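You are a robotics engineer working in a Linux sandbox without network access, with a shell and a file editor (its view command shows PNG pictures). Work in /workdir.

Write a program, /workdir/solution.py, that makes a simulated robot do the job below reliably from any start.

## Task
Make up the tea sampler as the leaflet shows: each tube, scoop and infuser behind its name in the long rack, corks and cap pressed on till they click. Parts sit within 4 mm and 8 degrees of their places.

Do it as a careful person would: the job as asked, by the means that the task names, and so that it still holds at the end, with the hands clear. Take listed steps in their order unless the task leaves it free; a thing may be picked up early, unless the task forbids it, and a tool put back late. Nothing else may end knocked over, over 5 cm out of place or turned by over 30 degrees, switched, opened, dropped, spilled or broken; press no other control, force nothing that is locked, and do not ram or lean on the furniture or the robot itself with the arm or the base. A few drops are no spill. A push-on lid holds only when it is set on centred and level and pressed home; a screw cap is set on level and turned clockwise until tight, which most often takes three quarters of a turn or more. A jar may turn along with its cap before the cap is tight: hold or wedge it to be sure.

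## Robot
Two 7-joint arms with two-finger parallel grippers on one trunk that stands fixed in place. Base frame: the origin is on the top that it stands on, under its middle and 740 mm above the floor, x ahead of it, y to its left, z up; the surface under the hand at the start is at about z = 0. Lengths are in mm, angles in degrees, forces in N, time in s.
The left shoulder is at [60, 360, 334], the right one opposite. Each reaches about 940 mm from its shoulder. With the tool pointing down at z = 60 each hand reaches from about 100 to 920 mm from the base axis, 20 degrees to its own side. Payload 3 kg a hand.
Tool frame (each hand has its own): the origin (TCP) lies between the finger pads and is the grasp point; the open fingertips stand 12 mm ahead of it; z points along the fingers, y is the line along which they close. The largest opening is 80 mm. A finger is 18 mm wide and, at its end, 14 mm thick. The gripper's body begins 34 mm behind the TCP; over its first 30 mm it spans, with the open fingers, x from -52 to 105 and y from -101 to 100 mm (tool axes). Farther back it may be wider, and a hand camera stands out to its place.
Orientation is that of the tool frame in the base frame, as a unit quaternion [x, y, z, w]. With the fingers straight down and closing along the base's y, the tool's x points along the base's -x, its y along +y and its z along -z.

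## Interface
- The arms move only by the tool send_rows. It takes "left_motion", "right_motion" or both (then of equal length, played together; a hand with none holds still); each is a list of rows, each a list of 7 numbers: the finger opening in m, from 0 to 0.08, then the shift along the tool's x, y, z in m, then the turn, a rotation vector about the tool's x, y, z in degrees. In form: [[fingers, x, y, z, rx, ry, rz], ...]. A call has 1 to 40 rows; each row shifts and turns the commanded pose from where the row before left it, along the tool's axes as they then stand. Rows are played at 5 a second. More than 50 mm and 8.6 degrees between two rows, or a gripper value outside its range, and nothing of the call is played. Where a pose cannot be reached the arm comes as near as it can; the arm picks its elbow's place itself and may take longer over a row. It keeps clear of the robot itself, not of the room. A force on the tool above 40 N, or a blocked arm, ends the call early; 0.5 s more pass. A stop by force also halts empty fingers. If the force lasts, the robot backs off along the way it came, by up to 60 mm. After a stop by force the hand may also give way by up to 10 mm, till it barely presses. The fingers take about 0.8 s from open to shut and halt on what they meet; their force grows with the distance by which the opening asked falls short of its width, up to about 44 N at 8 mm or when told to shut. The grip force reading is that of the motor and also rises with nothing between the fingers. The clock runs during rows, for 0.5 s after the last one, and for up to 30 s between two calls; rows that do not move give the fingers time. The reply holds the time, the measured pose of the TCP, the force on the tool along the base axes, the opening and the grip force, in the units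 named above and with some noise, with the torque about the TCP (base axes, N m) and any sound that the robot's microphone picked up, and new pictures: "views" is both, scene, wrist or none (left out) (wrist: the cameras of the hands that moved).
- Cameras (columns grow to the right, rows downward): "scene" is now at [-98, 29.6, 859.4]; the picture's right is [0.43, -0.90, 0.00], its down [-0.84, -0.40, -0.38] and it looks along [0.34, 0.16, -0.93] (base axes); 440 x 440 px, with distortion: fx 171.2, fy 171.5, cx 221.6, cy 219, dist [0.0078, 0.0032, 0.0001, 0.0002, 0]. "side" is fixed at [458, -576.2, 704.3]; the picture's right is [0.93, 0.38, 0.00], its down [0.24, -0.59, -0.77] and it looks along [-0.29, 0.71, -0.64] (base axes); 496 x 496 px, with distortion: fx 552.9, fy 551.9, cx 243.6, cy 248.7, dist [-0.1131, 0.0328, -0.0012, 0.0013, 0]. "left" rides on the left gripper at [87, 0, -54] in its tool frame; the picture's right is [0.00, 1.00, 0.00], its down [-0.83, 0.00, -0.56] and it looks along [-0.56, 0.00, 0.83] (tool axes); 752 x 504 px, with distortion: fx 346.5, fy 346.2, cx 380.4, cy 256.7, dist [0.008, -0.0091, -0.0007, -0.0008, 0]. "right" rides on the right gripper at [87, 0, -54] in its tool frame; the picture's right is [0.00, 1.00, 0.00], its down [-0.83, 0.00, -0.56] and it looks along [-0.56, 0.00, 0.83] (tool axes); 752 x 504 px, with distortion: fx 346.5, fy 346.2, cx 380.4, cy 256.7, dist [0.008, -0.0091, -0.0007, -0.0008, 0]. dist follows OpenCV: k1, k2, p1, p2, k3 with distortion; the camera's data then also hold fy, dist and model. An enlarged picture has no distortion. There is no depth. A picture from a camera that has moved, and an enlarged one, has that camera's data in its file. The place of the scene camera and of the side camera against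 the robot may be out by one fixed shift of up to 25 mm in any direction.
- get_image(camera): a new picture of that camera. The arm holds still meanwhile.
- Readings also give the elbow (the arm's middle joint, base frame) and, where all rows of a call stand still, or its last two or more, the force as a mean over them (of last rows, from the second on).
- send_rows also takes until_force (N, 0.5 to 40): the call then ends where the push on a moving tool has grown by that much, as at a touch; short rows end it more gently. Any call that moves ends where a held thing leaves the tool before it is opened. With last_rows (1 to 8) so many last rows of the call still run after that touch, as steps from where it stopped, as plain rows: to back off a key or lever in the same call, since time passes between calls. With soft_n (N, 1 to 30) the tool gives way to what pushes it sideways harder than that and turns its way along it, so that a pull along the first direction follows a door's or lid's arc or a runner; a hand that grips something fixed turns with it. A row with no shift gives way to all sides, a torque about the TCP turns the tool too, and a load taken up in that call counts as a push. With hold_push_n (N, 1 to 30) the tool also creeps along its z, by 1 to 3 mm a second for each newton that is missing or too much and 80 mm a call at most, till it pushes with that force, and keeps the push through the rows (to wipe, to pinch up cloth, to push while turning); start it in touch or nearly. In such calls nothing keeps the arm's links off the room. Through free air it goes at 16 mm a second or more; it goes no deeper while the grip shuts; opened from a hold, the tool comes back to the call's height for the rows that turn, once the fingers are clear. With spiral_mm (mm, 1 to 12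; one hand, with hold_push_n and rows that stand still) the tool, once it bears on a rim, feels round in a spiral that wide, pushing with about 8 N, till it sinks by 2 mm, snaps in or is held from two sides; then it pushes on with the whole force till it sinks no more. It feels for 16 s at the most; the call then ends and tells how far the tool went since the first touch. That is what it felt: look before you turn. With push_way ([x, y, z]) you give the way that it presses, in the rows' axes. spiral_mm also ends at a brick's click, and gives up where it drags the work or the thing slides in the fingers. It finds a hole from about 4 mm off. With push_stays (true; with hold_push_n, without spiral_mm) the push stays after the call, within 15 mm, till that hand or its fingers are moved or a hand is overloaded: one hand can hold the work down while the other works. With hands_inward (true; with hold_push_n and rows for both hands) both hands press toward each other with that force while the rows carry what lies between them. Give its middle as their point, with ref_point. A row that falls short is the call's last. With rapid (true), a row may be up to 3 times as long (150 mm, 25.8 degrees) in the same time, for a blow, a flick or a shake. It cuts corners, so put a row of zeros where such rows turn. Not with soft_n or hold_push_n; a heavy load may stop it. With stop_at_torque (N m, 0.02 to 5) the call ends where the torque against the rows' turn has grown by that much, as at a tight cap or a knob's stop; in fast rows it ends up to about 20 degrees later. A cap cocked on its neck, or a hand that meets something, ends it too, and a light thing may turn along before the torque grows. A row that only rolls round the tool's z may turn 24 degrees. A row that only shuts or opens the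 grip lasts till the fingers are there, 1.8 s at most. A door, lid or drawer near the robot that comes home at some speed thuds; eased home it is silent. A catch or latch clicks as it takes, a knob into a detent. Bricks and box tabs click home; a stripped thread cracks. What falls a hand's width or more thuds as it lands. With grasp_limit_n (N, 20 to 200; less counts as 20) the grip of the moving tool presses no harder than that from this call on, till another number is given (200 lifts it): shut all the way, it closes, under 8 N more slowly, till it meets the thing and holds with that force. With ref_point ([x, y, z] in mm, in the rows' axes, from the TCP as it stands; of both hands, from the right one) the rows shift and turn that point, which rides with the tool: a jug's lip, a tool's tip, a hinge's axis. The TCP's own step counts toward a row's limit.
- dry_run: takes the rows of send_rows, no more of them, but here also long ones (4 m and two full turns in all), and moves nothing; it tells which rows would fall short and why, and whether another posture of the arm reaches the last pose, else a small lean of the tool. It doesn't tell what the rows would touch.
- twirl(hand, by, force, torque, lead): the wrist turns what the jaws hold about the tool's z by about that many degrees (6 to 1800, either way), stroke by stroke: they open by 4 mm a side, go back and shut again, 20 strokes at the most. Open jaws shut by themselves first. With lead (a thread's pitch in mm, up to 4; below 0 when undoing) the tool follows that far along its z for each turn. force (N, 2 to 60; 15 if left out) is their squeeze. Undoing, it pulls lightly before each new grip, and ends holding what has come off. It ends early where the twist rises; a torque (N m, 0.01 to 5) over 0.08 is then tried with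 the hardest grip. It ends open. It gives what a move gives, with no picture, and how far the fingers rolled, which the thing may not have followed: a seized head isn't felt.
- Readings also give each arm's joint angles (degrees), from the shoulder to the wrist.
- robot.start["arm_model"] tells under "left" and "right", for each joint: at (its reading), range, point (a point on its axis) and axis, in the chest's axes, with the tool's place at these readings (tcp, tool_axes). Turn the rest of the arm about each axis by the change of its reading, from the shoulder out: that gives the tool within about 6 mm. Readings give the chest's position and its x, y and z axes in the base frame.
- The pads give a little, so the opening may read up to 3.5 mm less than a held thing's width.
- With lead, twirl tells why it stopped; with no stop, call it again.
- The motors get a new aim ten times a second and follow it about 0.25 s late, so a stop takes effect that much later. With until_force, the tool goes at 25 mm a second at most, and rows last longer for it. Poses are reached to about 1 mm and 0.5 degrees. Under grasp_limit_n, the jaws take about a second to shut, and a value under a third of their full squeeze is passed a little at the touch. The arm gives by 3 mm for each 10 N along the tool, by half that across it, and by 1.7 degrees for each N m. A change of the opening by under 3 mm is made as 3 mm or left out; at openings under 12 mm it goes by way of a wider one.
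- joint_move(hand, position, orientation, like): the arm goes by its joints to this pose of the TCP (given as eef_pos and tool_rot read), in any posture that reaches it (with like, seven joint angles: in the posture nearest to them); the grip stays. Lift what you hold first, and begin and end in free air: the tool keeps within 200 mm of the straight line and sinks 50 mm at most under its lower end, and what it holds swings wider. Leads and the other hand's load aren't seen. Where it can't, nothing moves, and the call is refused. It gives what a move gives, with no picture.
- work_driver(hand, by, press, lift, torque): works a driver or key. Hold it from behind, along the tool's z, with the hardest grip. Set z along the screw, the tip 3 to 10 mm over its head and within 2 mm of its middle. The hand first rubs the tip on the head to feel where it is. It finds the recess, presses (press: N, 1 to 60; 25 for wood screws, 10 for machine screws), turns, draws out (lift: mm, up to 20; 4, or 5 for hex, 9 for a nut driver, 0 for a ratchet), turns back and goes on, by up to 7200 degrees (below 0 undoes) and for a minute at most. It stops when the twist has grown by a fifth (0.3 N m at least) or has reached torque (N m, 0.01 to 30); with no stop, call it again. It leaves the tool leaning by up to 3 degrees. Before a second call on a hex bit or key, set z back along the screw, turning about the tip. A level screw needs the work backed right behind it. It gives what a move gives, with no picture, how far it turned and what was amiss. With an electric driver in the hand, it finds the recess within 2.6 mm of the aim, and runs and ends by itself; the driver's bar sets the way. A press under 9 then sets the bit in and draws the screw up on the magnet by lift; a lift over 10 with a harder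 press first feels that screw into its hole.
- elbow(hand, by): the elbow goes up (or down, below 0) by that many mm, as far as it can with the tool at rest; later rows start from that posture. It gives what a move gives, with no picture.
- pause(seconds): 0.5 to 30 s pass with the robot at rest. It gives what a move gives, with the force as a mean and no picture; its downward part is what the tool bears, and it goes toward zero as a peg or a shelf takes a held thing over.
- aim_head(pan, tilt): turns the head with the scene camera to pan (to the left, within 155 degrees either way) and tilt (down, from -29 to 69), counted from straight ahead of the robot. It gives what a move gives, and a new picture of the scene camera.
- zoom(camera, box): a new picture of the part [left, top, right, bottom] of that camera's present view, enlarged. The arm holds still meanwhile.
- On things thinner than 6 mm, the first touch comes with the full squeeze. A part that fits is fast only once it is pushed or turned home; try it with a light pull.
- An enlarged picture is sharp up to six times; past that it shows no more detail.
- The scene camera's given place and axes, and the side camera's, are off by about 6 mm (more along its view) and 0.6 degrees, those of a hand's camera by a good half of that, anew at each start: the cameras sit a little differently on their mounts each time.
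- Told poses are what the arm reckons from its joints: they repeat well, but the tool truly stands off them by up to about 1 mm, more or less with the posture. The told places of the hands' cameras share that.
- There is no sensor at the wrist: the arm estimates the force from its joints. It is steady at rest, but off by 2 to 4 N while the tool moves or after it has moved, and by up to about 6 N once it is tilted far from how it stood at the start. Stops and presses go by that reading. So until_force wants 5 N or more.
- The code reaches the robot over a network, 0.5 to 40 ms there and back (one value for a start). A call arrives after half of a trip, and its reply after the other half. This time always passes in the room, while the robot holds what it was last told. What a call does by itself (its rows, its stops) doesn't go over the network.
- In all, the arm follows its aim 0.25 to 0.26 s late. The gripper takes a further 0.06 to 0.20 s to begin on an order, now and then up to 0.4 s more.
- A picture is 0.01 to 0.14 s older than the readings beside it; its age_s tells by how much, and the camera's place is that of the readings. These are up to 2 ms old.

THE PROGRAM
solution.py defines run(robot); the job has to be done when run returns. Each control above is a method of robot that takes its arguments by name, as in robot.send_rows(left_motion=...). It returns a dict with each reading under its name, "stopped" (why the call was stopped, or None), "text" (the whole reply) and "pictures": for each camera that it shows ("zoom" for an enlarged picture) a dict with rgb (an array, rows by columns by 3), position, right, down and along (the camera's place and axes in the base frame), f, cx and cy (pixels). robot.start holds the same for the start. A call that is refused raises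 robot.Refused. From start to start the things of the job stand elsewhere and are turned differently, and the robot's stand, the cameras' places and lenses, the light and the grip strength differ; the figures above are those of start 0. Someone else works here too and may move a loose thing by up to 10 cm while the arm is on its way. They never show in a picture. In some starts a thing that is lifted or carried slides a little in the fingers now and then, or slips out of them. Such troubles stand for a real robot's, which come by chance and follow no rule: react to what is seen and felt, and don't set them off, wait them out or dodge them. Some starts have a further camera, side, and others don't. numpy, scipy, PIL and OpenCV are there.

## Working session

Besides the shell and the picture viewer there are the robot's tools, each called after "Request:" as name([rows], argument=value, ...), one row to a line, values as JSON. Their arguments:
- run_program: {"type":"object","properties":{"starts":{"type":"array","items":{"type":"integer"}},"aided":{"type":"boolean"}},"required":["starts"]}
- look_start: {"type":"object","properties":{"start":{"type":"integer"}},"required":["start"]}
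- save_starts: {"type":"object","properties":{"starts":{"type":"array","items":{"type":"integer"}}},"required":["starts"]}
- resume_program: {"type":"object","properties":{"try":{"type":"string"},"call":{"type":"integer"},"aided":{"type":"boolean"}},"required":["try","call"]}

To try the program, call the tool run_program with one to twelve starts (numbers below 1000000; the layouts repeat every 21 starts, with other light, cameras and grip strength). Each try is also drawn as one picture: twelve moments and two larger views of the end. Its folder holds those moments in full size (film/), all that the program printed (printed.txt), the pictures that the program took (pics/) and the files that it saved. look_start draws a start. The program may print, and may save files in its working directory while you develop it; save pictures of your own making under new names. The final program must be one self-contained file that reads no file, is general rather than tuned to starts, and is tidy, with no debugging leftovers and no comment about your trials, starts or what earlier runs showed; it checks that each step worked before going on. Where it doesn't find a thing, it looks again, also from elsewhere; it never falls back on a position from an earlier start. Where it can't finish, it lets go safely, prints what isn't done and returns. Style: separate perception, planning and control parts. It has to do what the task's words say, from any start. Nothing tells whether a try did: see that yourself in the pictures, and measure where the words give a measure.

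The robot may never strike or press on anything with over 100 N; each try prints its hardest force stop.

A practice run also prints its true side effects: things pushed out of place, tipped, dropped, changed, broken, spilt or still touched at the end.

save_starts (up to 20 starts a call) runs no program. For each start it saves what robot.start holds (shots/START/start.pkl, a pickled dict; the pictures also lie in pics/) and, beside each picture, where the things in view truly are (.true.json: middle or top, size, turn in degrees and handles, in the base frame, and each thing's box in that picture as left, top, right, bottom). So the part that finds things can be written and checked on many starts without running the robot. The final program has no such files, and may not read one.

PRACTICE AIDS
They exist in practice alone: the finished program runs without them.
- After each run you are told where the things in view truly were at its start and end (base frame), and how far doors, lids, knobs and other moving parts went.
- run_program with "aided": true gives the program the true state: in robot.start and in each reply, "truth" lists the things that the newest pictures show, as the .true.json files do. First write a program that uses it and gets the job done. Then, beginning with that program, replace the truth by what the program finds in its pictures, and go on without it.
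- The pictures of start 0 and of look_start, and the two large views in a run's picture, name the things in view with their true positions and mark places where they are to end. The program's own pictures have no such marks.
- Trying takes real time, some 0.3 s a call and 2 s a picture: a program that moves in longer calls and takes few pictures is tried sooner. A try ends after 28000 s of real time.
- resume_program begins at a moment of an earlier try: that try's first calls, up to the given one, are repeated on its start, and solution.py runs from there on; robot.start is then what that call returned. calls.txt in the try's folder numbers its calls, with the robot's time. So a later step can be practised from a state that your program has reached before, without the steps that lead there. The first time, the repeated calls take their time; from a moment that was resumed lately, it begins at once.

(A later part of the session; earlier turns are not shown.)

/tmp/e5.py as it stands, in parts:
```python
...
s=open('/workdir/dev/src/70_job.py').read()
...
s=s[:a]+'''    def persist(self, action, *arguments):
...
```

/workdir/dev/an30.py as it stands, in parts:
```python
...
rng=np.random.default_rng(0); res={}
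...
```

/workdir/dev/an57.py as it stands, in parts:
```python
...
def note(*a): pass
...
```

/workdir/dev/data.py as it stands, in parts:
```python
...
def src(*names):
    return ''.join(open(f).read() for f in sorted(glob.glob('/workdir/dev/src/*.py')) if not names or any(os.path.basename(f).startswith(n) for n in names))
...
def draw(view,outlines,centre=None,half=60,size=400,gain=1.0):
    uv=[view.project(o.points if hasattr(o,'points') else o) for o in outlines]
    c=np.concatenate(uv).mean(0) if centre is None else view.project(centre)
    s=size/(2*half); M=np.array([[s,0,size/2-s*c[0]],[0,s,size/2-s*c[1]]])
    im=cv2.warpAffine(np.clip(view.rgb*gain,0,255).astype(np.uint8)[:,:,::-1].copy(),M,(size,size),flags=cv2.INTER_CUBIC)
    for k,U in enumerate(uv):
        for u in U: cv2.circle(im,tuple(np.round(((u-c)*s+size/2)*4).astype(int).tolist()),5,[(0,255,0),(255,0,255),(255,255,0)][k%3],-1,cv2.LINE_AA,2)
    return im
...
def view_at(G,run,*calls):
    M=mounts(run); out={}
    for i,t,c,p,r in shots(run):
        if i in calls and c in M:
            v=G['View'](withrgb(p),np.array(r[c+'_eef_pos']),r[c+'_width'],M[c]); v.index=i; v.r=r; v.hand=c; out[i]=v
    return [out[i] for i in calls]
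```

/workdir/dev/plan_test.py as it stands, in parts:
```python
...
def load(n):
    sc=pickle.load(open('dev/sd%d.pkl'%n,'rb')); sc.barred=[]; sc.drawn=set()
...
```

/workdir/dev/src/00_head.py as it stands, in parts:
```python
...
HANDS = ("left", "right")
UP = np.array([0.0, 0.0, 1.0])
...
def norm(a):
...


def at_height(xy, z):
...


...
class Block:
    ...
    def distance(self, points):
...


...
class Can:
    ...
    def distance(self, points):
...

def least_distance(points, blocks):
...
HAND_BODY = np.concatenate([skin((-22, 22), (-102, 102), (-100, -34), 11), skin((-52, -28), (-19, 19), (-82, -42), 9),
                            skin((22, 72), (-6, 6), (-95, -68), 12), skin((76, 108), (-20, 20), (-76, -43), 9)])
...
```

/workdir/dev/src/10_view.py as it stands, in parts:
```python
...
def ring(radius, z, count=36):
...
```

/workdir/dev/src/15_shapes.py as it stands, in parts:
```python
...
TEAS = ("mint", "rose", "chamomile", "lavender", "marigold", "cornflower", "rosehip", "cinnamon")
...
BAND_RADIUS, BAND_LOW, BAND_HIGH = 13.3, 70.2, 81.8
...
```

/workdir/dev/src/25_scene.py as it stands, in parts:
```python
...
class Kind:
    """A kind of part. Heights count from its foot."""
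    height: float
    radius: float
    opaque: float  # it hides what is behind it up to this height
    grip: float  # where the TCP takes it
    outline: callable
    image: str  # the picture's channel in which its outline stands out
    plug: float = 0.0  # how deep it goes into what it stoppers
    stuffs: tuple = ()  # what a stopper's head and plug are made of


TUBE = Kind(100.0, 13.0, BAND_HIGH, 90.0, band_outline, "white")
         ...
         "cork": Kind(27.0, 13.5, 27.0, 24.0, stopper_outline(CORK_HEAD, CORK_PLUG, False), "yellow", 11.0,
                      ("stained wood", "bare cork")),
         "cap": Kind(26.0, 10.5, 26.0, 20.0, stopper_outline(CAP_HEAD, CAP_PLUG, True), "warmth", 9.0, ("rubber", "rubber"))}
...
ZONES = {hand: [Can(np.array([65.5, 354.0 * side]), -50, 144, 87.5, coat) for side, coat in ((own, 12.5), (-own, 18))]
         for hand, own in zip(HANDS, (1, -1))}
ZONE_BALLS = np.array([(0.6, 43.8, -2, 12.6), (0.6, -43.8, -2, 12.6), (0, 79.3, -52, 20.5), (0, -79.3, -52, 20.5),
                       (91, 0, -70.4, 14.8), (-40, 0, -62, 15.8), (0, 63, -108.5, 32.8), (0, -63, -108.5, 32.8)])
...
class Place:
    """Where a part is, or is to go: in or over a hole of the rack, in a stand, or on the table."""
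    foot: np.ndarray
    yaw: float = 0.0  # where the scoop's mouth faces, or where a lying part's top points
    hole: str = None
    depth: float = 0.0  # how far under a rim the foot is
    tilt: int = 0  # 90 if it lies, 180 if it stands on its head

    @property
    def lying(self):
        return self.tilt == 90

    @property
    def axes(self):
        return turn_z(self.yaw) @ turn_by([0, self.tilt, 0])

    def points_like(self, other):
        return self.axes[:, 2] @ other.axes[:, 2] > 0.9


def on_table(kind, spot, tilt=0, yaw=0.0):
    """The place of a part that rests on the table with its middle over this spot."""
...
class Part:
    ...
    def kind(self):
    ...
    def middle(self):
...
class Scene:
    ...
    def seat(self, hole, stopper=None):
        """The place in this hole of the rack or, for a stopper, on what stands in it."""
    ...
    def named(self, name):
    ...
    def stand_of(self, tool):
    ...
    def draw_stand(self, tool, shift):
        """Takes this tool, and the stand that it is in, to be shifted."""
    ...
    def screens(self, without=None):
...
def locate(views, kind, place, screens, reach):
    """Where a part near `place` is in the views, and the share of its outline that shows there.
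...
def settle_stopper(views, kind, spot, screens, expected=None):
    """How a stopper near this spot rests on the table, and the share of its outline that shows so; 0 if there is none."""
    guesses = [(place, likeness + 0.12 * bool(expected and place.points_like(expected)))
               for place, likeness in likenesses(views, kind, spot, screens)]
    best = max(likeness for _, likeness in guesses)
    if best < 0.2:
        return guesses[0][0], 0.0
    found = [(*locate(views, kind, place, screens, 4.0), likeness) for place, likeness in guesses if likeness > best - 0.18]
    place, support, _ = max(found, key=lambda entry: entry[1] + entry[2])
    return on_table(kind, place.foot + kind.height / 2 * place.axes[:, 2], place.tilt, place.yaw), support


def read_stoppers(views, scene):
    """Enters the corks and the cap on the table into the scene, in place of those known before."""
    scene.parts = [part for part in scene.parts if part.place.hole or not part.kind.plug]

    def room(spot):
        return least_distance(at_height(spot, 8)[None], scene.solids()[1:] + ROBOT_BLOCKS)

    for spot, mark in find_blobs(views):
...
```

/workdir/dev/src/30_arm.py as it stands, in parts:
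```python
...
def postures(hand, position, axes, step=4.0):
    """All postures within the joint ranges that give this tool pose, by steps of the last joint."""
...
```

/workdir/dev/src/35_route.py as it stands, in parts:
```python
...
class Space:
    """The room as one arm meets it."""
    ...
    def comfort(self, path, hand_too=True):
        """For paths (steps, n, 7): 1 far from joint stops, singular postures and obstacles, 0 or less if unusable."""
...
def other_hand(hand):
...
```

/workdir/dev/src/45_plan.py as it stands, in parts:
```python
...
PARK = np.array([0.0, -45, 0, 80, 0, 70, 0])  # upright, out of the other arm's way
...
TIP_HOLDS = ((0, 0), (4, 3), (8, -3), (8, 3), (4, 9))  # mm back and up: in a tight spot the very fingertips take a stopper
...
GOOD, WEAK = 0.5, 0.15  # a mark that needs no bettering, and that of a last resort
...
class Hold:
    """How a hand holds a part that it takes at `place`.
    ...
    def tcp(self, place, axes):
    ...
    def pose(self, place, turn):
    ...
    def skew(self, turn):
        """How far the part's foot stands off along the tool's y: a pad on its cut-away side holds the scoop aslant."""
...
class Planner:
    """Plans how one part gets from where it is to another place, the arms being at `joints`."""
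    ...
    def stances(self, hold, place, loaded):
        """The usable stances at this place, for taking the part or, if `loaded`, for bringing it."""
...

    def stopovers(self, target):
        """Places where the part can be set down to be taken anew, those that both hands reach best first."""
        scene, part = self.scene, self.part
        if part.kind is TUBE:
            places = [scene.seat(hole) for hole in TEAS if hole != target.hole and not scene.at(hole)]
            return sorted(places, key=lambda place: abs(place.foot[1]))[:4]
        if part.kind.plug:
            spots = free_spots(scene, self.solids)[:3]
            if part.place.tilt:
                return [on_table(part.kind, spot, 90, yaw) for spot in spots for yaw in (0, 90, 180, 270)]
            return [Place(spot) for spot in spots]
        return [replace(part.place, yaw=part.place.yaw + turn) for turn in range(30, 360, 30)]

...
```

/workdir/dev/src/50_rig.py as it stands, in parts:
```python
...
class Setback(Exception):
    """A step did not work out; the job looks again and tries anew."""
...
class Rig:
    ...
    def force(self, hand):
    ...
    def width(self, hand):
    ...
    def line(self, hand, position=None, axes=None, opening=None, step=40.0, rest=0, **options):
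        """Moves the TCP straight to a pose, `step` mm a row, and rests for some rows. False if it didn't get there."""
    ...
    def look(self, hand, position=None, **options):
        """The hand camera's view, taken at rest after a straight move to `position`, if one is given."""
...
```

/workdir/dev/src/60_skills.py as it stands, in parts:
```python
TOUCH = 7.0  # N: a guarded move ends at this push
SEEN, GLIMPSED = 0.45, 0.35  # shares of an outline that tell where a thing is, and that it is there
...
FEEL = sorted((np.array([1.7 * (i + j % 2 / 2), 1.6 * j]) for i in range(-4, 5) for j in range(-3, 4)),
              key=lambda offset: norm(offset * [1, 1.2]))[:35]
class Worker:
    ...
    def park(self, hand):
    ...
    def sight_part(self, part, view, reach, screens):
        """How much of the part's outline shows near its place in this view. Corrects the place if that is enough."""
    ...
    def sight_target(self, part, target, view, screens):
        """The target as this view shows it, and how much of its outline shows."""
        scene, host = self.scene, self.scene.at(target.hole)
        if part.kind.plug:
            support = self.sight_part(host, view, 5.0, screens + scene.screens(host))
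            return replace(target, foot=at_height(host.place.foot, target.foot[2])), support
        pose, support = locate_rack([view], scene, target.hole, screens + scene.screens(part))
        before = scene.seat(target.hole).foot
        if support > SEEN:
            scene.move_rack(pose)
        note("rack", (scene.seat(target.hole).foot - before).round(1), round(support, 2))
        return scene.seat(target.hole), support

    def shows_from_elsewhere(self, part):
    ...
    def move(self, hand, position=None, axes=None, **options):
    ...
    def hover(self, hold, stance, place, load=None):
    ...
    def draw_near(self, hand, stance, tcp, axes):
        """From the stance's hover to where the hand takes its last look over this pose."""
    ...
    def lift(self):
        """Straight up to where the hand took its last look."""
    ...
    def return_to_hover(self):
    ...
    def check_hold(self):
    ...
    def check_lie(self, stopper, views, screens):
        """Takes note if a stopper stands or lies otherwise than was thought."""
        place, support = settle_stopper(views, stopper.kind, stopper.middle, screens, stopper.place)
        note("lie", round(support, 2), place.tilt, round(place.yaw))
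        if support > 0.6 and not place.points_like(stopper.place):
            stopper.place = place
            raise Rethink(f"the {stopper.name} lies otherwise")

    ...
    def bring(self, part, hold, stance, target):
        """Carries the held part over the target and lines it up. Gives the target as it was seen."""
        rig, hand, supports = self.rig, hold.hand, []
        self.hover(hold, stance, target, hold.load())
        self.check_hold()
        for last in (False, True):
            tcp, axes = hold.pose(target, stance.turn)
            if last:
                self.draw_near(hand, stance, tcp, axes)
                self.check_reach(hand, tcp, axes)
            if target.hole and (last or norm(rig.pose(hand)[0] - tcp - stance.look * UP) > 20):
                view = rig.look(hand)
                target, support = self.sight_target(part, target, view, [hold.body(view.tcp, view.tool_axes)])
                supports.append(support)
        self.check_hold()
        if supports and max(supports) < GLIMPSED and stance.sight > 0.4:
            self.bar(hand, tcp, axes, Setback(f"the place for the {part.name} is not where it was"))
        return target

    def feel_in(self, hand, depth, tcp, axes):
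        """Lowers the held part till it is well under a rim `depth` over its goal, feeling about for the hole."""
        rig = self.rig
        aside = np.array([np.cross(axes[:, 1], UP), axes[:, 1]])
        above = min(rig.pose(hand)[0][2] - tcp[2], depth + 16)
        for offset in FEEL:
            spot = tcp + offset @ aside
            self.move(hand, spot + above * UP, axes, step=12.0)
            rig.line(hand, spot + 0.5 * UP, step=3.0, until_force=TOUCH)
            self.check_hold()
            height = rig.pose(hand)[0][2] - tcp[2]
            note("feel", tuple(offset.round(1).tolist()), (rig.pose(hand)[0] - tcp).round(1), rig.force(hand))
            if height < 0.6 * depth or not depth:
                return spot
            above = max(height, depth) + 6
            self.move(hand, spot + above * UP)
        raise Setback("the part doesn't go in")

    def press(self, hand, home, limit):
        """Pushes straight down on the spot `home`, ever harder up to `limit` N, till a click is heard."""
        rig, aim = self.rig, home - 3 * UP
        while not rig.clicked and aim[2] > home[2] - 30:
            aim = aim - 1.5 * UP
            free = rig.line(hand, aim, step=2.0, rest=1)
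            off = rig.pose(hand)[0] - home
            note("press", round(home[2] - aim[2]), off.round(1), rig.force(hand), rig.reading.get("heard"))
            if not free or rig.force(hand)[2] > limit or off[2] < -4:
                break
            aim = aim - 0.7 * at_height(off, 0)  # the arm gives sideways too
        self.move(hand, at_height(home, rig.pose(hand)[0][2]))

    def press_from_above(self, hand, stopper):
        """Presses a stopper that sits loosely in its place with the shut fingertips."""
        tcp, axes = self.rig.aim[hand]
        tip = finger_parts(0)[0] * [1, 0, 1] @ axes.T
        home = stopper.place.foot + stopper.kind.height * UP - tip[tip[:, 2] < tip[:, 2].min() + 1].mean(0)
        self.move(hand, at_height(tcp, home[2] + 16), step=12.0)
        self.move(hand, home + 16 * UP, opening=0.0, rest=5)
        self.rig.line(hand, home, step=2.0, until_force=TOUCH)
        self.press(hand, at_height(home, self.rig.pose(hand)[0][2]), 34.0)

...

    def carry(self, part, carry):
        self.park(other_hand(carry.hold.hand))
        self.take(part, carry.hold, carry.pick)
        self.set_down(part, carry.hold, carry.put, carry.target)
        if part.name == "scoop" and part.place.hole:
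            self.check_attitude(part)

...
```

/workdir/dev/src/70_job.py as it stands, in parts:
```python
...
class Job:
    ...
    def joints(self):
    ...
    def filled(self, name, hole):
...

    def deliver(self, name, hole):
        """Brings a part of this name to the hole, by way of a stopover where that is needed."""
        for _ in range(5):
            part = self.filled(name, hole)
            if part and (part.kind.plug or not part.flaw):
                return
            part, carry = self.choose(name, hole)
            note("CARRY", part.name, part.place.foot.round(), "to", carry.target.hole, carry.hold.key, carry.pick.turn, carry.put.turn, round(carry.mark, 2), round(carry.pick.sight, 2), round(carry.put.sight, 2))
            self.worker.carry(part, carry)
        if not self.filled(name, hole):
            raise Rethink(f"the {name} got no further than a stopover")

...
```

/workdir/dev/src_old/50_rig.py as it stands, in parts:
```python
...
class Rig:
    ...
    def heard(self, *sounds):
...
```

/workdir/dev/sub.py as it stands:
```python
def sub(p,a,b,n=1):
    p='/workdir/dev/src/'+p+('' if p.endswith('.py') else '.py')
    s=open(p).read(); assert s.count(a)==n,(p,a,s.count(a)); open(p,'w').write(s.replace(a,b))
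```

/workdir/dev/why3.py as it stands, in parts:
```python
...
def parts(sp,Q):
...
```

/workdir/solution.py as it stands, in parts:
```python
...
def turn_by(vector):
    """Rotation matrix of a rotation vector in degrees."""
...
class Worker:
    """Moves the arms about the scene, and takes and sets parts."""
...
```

```bash
cd /workdir && cat > /tmp/e3.py <<'EOF'
import sys; sys.path.insert(0,'dev')
from sub import sub
sub('25_scene','''# The robot keeps these balls (x, y, z, radius) about a hand out of a wide zone round the foot of each arm.
''','''# The robot keeps its hands out of a wide zone round the foot of each arm.
''')
sub('25_scene','''ZONE_BALLS = np.array([(0.6, 43.8, -2, 12.6), (0.6, -43.8, -2, 12.6), (0, 79.3, -52, 20.5), (0, -79.3, -52, 20.5),
                       (91, 0, -70.4, 14.8), (-40, 0, -62, 15.8), (0, 63, -108.5, 32.8), (0, -63, -108.5, 32.8)])
''','')
sub('00_head','''def finger_parts(opening):''','''def guard_balls(opening):
    """The balls (x, y, z, radius) by which the robot keeps a hand off itself, in the tool frame."""
    half = np.array([(0.6, opening / 2 + 3.8, -2, 12.6), (0, 79.3, -52, 20.5), (0, 63, -108.5, 32.8)])
    return np.concatenate([half, half * [1, -1, 1, 1], [(91, 0, -70.4, 14.8), (-40, 0, -62, 15.8)]])


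def finger_parts(opening):''')
sub('45_plan','''        balls = ZONE_BALLS[:, :3] @ axes.swapaxes(1, 2) + tcp[:, None]
''','''        balls = hold.guards[:, :3] @ axes.swapaxes(1, 2) + tcp[:, None]
''')
sub('45_plan','ZONE_BALLS[:, 3]','hold.guards[:, 3]')
sub('45_plan','''        self.fingers = np.concatenate(finger_parts(self.opening))
''','''        self.fingers = np.concatenate(finger_parts(self.opening))
        self.guards = np.concatenate([guard_balls(self.opening), guard_balls(2 * kind.radius)])
''')
sub('45_plan','''        if rooms[0] < -3 or not len(postures(hold.hand, tcps[0], all_axes[0])):
''','''        if rooms[0] < -3 or not len(postures(hold.hand, tcps[0], all_axes[0])):
''')
EOF
python /tmp/e3.py; cat > dev/why7.py <<'EOF'
import sys,time; sys.path.insert(0,'dev')
from data import *
exec(src()); np.set_printoptions(precision=1,suppress=True,linewidth=200)
n=int(sys.argv[1]); c={27:(170,-347.5),33:(168,398)}[n]; hand=HANDS[c[1]<0]
sc=pickle.load(open('dev/sd%d.pkl'%n,'rb'))
for t in TEAS: sc.named(t)[0].place=sc.seat(t)
p=min(sc.named('cork'),key=lambda p:norm(p.middle[:2]-c)); print(p.middle)
if len(sys.argv)>2:
    tool=sc.named('infuser' if n==27 else 'scoop')[0]; sc.draw_stand(tool,sc.stands[sc.stand_of(tool)].axes[:,0]*float(sys.argv[2]))
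P=Planner(sc,p,{h:PARK for h in HANDS})
for tip in TIP_HOLDS[1:]+((10,0),(12,-3)):
    for lean in (-45,-50,-55,-60,-65):
        H=Hold(hand,p.kind,p.place,lean,False,tip); T=np.arange(-45,60,3.); A=np.array([H.axes(p.place,t) for t in T]); tcp=H.tcp(p.place,A); r=P.room(H,tcp,A); i=r.argmax()
        if r[i]<=0: continue
        S=P.stances(H,p.place,False); sp=Space(hand,PARK,P.solids); out=[]
        for st in (4.,1.,.25):
            Q=postures(hand,tcp[i],A[i],st); cs=sp.comfort(Q[None],False) if len(Q) else np.zeros(1); out+=[len(Q),'%.2f'%cs.max()]
        z=ZONES[hand][0].distance(H.guards[:,:3]@A[i].T+tcp[i])-H.guards[:,3]; B=HAND_BODY@A[i].T+tcp[i]
        print(tip,lean,T[i],'room %.2f'%r[i],z[[8,11,6]],'body %.1f'%least_distance(B,P.solids),*out,'stance %.2f'%max([s.mark for s in S]+[0]))
EOF
export OMP_NUM_THREADS=1; python dev/why7.py 27 38 > /tmp/a.txt & python dev/why7.py 33 > /tmp/b.txt; wait; cat /tmp/a.txt /tmp/b.txt
```

```text
[ 170.1 -348.1   13.5]
(4, 3) -65 3.0 room 0.01 [-0.8 -0.9 19.4] body -1.1 57 -0.32 233 -0.32 930 -0.32 stance 0.00
(8, -3) -55 3.0 room 0.42 [2.9 2.7 3.5] body 4.7 57 0.16 223 0.16 894 0.16 stance 0.16
(8, -3) -60 -9.0 room 0.02 [ 6.  -0.6 13. ] body -1.2 58 0.47 226 0.47 905 0.47 stance 0.02
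(8, 3) -55 3.0 room 0.42 [2.9 2.7 3.5] body 10.7 57 0.26 226 0.26 904 0.26 stance 0.26
(8, 3) -60 3.0 room 0.43 [ 3.   2.9 13.5] body 4.8 59 -0.12 231 -0.12 920 -0.12 stance 0.03
(8, 3) -65 -9.0 room 0.02 [ 6.1 -0.5 22.8] body -1.1 57 0.31 231 0.31 928 0.31 stance 0.02
(4, 9) -65 3.0 room 0.01 [-0.8 -0.9 19.4] body 4.9 59 -0.28 237 -0.28 943 -0.28 stance 0.00
(10, 0) -55 6.0 room 0.56 [4.  5.5 5.5] body 7.7 55 0.05 223 0.05 897 0.05 stance 0.10
(10, 0) -60 0.0 room 0.08 [ 5.8  4.  15.4] body 1.8 56 0.03 228 0.03 914 0.03 stance 0.04
(12, -3) -55 12.0 room 0.48 [4.3 8.9 7.3] body 4.7 56 -0.20 223 -0.20 887 -0.20 stance 0.19
(12, -3) -60 -18.0 room 0.02 [11.5  0.4 16. ] body -1.2 56 0.51 225 0.51 901 0.51 stance 0.02
[167.  398.   13.5]
(4, 3) -55 24.0 room 0.60 [4.4 4.7 5.3] body 10.3 55 0.36 220 0.36 877 0.36 stance 0.36
(4, 3) -60 24.0 room 0.50 [ 4.5  4.9 15.3] body 4.8 57 -0.04 223 -0.04 889 -0.04 stance 0.19
(4, 3) -65 9.0 room 0.02 [ 8.7  0.5 24.4] body -1.1 56 -0.95 227 -0.95 915 -0.95 stance 0.02
(8, -3) -50 24.0 room 0.03 [ 8.2  8.5 -0.8] body 9.7 53 0.60 212 0.60 847 0.60 stance 0.03
(8, -3) -55 27.0 room 0.49 [7.5 9.5 9.2] body 4.7 55 0.39 215 0.39 862 0.39 stance 0.49
(8, -3) -60 0.0 room 0.02 [14.1  1.5 17.7] body -1.2 55 -0.16 224 -0.16 897 -0.16 stance 0.02
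(8, 3) -50 24.0 room 0.03 [ 8.2  8.5 -0.8] body 13.4 53 0.69 215 0.69 861 0.69 stance 0.03
(8, 3) -55 24.0 room 1.00 [8.4 8.7 9.3] body 8.3 55 0.29 220 0.29 879 0.29 stance 0.49
(8, 3) -60 27.0 room 0.50 [ 7.7  9.6 19.2] body 4.8 55 0.16 223 0.16 886 0.16 stance 0.50
(8, 3) -65 0.0 room 0.02 [14.2  1.6 27. ] body -1.1 57 -0.36 230 -0.36 923 -0.36 stance 0.02
(4, 9) -55 24.0 room 0.60 [4.4 4.7 5.9] body 14.0 55 0.44 223 0.44 891 0.44 stance 0.15
(4, 9) -60 24.0 room 0.62 [ 4.5  4.9 15.5] body 8.0 57 0.08 225 0.08 904 0.08 stance 0.08
(4, 9) -65 24.0 room 0.52 [ 4.7  5.  25.2] body 4.9 57 -0.30 227 -0.30 912 -0.30 stance 0.08
(10, 0) -50 24.0 room 0.25 [10.2 10.5  1.2] body 10.9 53 0.60 212 0.60 856 0.60 stance 0.25
(10, 0) -55 27.0 room 1.00 [ 9.5 11.5 11.2] body 7.7 55 0.38 215 0.38 867 0.38 stance 0.58
(10, 0) -60 -6.0 room 0.08 [16.8  1.4 18.6] body 1.8 56 0.35 228 0.35 908 0.35 stance 0.08
(12, -3) -50 24.0 room 0.47 [12.2 12.5  3.2] body 8.0 53 0.52 212 0.52 849 0.52 stance 0.47
(12, -3) -55 27.0 room 0.49 [11.5 13.4 13.2] body 4.7 55 0.32 215 0.32 862 0.32 stance 0.49
(12, -3) -60 -9.0 room 0.02 [18.8  2.2 19.8] body -1.2 56 0.53 226 0.53 903 0.53 stance 0.02
```

```bash
cd /workdir && for r in runs/025_start*; do tail -n 1 $r/notes.txt; done | tr '\n' ';'; echo; cat > dev/an59.py <<'EOF'
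import sys; sys.path.insert(0,'dev')
from data import *
exec(src()); np.set_printoptions(precision=1,suppress=True,linewidth=200)
run='runs/025_start116'
V=view_at(globals(),run,177,181); c=np.array([247,337,42.])
cv2.imwrite('/tmp/g.png',np.hstack([cv2.resize(np.clip(v.rgb,0,255).astype(np.uint8)[:,:,::-1],None,fx=.7,fy=.7) for v in V[1:]]+[draw(V[1],[ring(13.5,0)+c],c,70,353,1.5)]))
EOF
python dev/an59.py
```

```text
646 real 1621 cpu 199;615 real 1920 cpu 380;656 real 1432 cpu 108;759 real 1989 cpu 267;1672 real 4463 cpu 798;599 real 1412 cpu 147;647 real 1477 cpu 116;647 real 1910 cpu 359;641 real 1355 cpu 88;670 real 1612 cpu 178;660 real 1532 cpu 134;746 real 1967 cpu 278;
```

View /tmp/g.png

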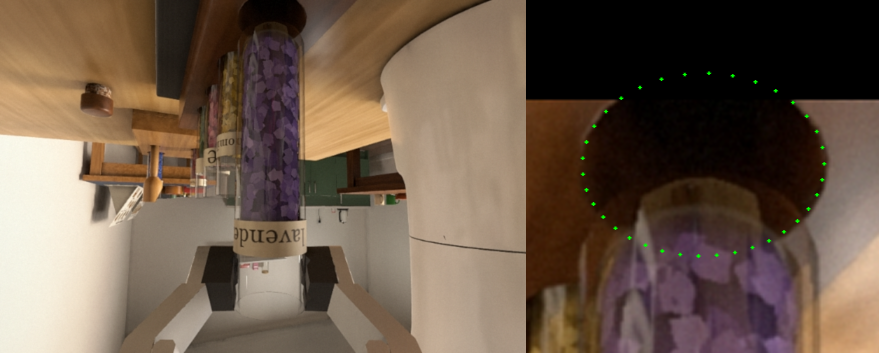

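```bash
cd /workdir && cat > /tmp/e4.py <<'EOF'
import sys; sys.path.insert(0,'dev')
from sub import sub
# --- second way of lying
sub('25_scene','''    stuffs: tuple = ()  # what a stopper's head and plug are made of
''','''    stuffs: tuple = ()  # what a stopper's head and plug are made of
    lies: tuple = (90,)  # its tilts when it lies: on its side, or tipped onto its plug
''')
sub('25_scene','''("stained wood", "bare cork")),''','''("stained wood", "bare cork"), (90, 75)),''')
sub('25_scene','''    tilt: int = 0  # 90 if it lies, 180 if it stands on its head''','''    tilt: int = 0  # about 90 if it lies, 180 if it stands on its head''')
sub('25_scene','''        return self.tilt == 90
''','''        return 0 < self.tilt < 180
''')
sub('25_scene','''    place, support, _ = max(found, key=lambda entry: entry[1] + entry[2])
    return on_table(kind, place.foot + kind.height / 2 * place.axes[:, 2], place.tilt, place.yaw), support
''','''    place, support, _ = max(found, key=lambda entry: entry[1] + entry[2])

    def resting(place, tilt):
        return on_table(kind, place.foot + kind.height / 2 * place.axes[:, 2], tilt, place.yaw)

    if place.lying:
        usual = expected.tilt if expected and expected.lying else 90
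        place, support = max((locate(views, kind, resting(place, tilt), screens, 2.5) for tilt in kind.lies),
                             key=lambda entry: entry[1] + 0.06 * (entry[0].tilt == usual))
    return resting(place, place.tilt), support
''')
sub('60_skills','''        if support > 0.6 and not place.points_like(stopper.place):''','''        if support > 0.6 and not (place.tilt == stopper.place.tilt and place.points_like(stopper.place)):''')
# --- level views of a host
sub('60_skills','''            support = self.sight_part(host, view, 5.0, screens + scene.screens(host))
            return replace''','''            known = host.place.foot
            support = self.sight_part(host, view, 5.0, screens + scene.screens(host))
            way = view.position - known - BAND_HIGH * UP
            if abs(way[2]) < 0.3 * norm(way):  # a level view tells the bearing but not the range
                way = at_height(way, 0) / norm(way[:2])
                host.place = replace(host.place, foot=host.place.foot - (host.place.foot - known) @ way * way)
            return replace''')
sub('60_skills','''max(supports) < GLIMPSED and stance.sight > 0.4:''','''max(supports) < GLIMPSED and stance.sight > 0.6:''')
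# --- pressing and reseating
s=open('dev/src/60_skills.py').read()
a=s.index('    def feel_in('); b=s.index('    def carry(self, part, carry):')
s=s[:a]+'''    def feel_in(self, hand, depth, tcp, axes):
        """Lowers the held part till it is well under a rim `depth` over its goal, feeling about for the hole.

        Gives the spot where it went in, or None if something stands on the rim.
        """
        rig = self.rig
        aside = np.array([np.cross(axes[:, 1], UP), axes[:, 1]])
        above = min(rig.pose(hand)[0][2] - tcp[2], depth + 28)
        for offset in FEEL:
            spot = tcp + offset @ aside
            self.move(hand, spot + above * UP, axes, step=12.0)
            rig.line(hand, spot + 0.5 * UP, step=3.0, until_force=TOUCH)
            self.check_hold()
            height = rig.pose(hand)[0][2] - tcp[2]
            note("feel", tuple(offset.round(1).tolist()), (rig.pose(hand)[0] - tcp).round(1), rig.force(hand))
            if height < 0.6 * depth or not depth:
                return spot
            if height > depth + 11:
                return None
            above = max(height, depth) + 6
            self.move(hand, spot + above * UP)
        raise Setback("the part doesn't go in")

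    def press(self, hand, home, limit):
        """Pushes straight down on the spot `home`, ever harder up to `limit` N, till a click is heard."""
        rig, aim = self.rig, home - 3 * UP
        while not rig.clicked and aim[2] > home[2] - 30:
            aim = aim - 1.5 * UP
            free = rig.line(hand, aim, step=2.0, rest=1)
            off = rig.pose(hand)[0] - home
            note("press", round(home[2] - aim[2]), off.round(1), rig.force(hand), rig.reading.get("heard"))
            if not free or rig.force(hand)[2] > limit or off[2] < -6:
                break
            aim = aim - 0.7 * at_height(off, 0)  # the arm gives sideways too
        self.move(hand, at_height(home, rig.pose(hand)[0][2]))

    def press_from_above(self, hand, stopper):
        """Presses a stopper with the shut fingertips. Gives how high over its seat it stays."""
        tcp, axes = self.rig.aim[hand]
        tip = finger_parts(0)[0] * [1, 0, 1] @ axes.T
        home = stopper.place.foot + stopper.kind.height * UP - tip[tip[:, 2] < tip[:, 2].min() + 1].mean(0)
        self.move(hand, at_height(tcp, home[2] + 18), step=12.0)
        self.move(hand, home + 18 * UP, opening=0.0, rest=5)
        self.rig.line(hand, home, step=2.0, until_force=TOUCH)
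        self.press(hand, at_height(home, self.rig.pose(hand)[0][2]), 34.0)
        return self.rig.pose(hand)[0][2] - home[2]

    def press_home(self, stopper, hold, tcp):
        """Presses the stopper between the fingers into its seat and lets go of it. False if none is felt there."""
        self.press(hold.hand, tcp, 25.0)
        self.move(hold.hand, opening=hold.opening, rest=2)
        self.held = None
        proud = 0.0 if self.rig.clicked else self.press_from_above(hold.hand, stopper)
        note("proud", round(proud, 1), self.rig.clicked)
        stopper.flaw = None if self.rig.clicked else "sits askew" if proud > 2.0 else "has not been heard to click"
        return self.rig.clicked or proud > -5.0

    def set_down(self, part, hold, stance, target):
        rig, hand = self.rig, hold.hand
        target = self.bring(part, hold, stance, target)
        tcp, axes = hold.pose(target, stance.turn)
        rig.clicked, to_press = False, bool(part.kind.plug and target.hole)
        tcp = self.feel_in(hand, target.depth, tcp - hold.skew(stance.turn) * axes[:, 1], axes)
        if tcp is None:
            if to_press:
                self.scene.parts.append(Part(part.name, target, "sits askew"))  # one that slipped out has landed there
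            raise Setback(f"the place for the {part.name} is taken")
        part.place, part.flaw = target, None
        if to_press:
            there = self.press_home(part, hold, tcp)
            self.lift()
        else:
            self.move(hand, opening=hold.opening, rest=2)
            self.held = None
            self.lift()
            there = self.sight_part(part, rig.look(hand), 5.0, self.scene.screens(part)) > SEEN
        self.return_to_hover()
        if not there and (to_press or not self.shows_from_elsewhere(part)):
            self.scene.parts.remove(part)
            raise Setback(f"the {part.name} is not where it was put")

    def reseat(self, stopper, hold, stance):
        """Grips a stopper where it sits, which sets it straight along the jaws, and presses it home."""
        rig, hand = self.rig, hold.hand
        self.park(other_hand(hand))
        tcp, axes = hold.pose(stopper.place, stance.turn)
        self.hover(hold, stance, stopper.place)
        self.move(hand, opening=hold.opening)
        self.draw_near(hand, stance, tcp, axes)
        rig.line(hand, tcp + 3 * UP, step=4.0, until_force=TOUCH)
        rig.clicked = False
        self.move(hand, opening=0.0, rest=1)
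        note("regrip", rig.width(hand), (rig.pose(hand)[0] - tcp).round(1), rig.force(hand))
        there = self.press_home(stopper, hold, rig.aim[hand][0] - 3 * UP)
        self.lift()
        self.return_to_hover()
        if not there:
            self.scene.parts.remove(stopper)
            raise Setback(f"the {stopper.name} is not where it was put")

'''+s[b:]
open('dev/src/60_skills.py','w').write(s)
sub('45_plan','''    def stopovers(self, target):
''','''    def regrip(self, bearing):
        """The hold and stance in which the jaws close on the part most nearly along this bearing, or None."""
        place = self.part.place
        options = [(hold, stance) for holds in itertools.islice(self.holds(place, False, False), 5)
                   for hold in holds for stance in self.stances(hold, place, False)]
        return max(options, default=None, key=lambda pair: min(pair[1].mark, GOOD) - abs(pair[0].lean) / 200
                   + abs(np.sin(np.radians(place.yaw + pair[1].turn - bearing))))

    def stopovers(self, target):
''')
sub('70_job','''        for _ in range(5):
            part = self.filled(name, hole)
            if part and (part.kind.plug or not part.flaw):
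                return
''','''        for _ in range(5):
            part = self.filled(name, hole)
            if part and part.kind.plug:
                return self.make_fast(part)
            if part and not part.flaw:
                return
''')
sub('70_job','''    def deliver(self, name, hole):
''','''    def make_fast(self, stopper):
        """Sets a stopper straight that has not clicked, with the jaws now this way and now that."""
        for turn in (45, -45, 0, 60, -60):
            regrip = stopper.flaw and Planner(self.scene, stopper, self.joints()).regrip(stopper.place.yaw + turn)
            if regrip:
                note("RESEAT", regrip[0].key, regrip[1].turn, round(regrip[1].mark, 2))
                self.worker.reseat(stopper, *regrip)
            if stopper.flaw != "sits askew":
                return

    def deliver(self, name, hole):
''')
EOF
python /tmp/e4.py && sed -n '/def deliver/,/def persist/p' dev/src/70_job.py
```

```text
    def deliver(self, name, hole):
        """Brings a part of this name to the hole, by way of a stopover where that is needed."""
        for _ in range(5):
            part = self.filled(name, hole)
            if part and part.kind.plug:
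                return self.make_fast(part)
            if part and not part.flaw:
                return
            part, carry = self.choose(name, hole)
            note("CARRY", part.name, part.place.foot.round(), "to", carry.target.hole, carry.hold.key, carry.pick.turn, carry.put.turn, round(carry.mark, 2), round(carry.pick.sight, 2), round(carry.put.sight, 2))
            self.worker.carry(part, carry)
        if not self.filled(name, hole):
            raise Rethink(f"the {name} got no further than a stopover")

    def persist(self, action, *arguments):
```

```bash
cd /workdir && cat > /tmp/e5.py <<'EOF'
import sys; sys.path.insert(0,'dev')
from sub import sub
sub('60_skills','''        self.move(hand, at_height(home, rig.pose(hand)[0][2]))

    def press_from_above''','''        rig.line(hand, at_height(home, rig.pose(hand)[0][2]))

    def press_from_above''')
sub('60_skills','''        part.place, part.flaw = target, None
        if to_press:''','''        part.place, part.flaw = target, "is not pressed home" if to_press else None
        if to_press:''')
EOF
python /tmp/e5.py; cat > dev/drop2.py <<'EOF'


_take, _feel, _state = Worker.take, Worker.feel_in, {'corks': 0, 'puts': 0}
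def _take2(self, part, hold, stance):
    _take(self, part, hold, stance); _state['part'] = part
    if part.name == 'cork' and not part.place.tilt and stance.mark > .5:
        _state['corks'] += 1
        if _state['corks'] in (3, 5, 7):
            g = self.rig; p = g.aim[hold.hand][0]
            g.line(hold.hand, p - [0, 0, self.rng.uniform(20, 90)]); g.line(hold.hand, p, opening=hold.opening + 10, step=15); self.held = None
            note('DROP', part.place.foot.round()); raise Setback('test drop')
def _feel2(self, hand, depth, tcp, axes):
    part, hold, _ = self.held
    if part.name == 'cork' and depth == 11:
        _state['puts'] += 1
        if _state['puts'] in (1, 2) and abs(hold.lean) < 31:
            a = (17, -15)[_state['puts'] - 1]; R = turn_by(a * axes[:, 1]); foot = tcp - (hold.grip - 8) * UP
            note('TILT', a); return _feel(self, hand, depth, foot + R @ (tcp - foot), R @ axes)
    return _feel(self, hand, depth, tcp, axes)
Worker.take, Worker.feel_in = _take2, _feel2
EOF
cat dev/build.sh; sh dev/build.sh; cat dev/drop2.py >> solution.py; python -c "import ast;ast.parse(open('solution.py').read())"
```

```text
#!/bin/bash
cd /workdir && cat dev/src/*.py dev/log.py > solution.py && python3 -m pyflakes solution.py 2>/dev/null; python3 -c "import ast;ast.parse(open('/workdir/solution.py').read())"
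```

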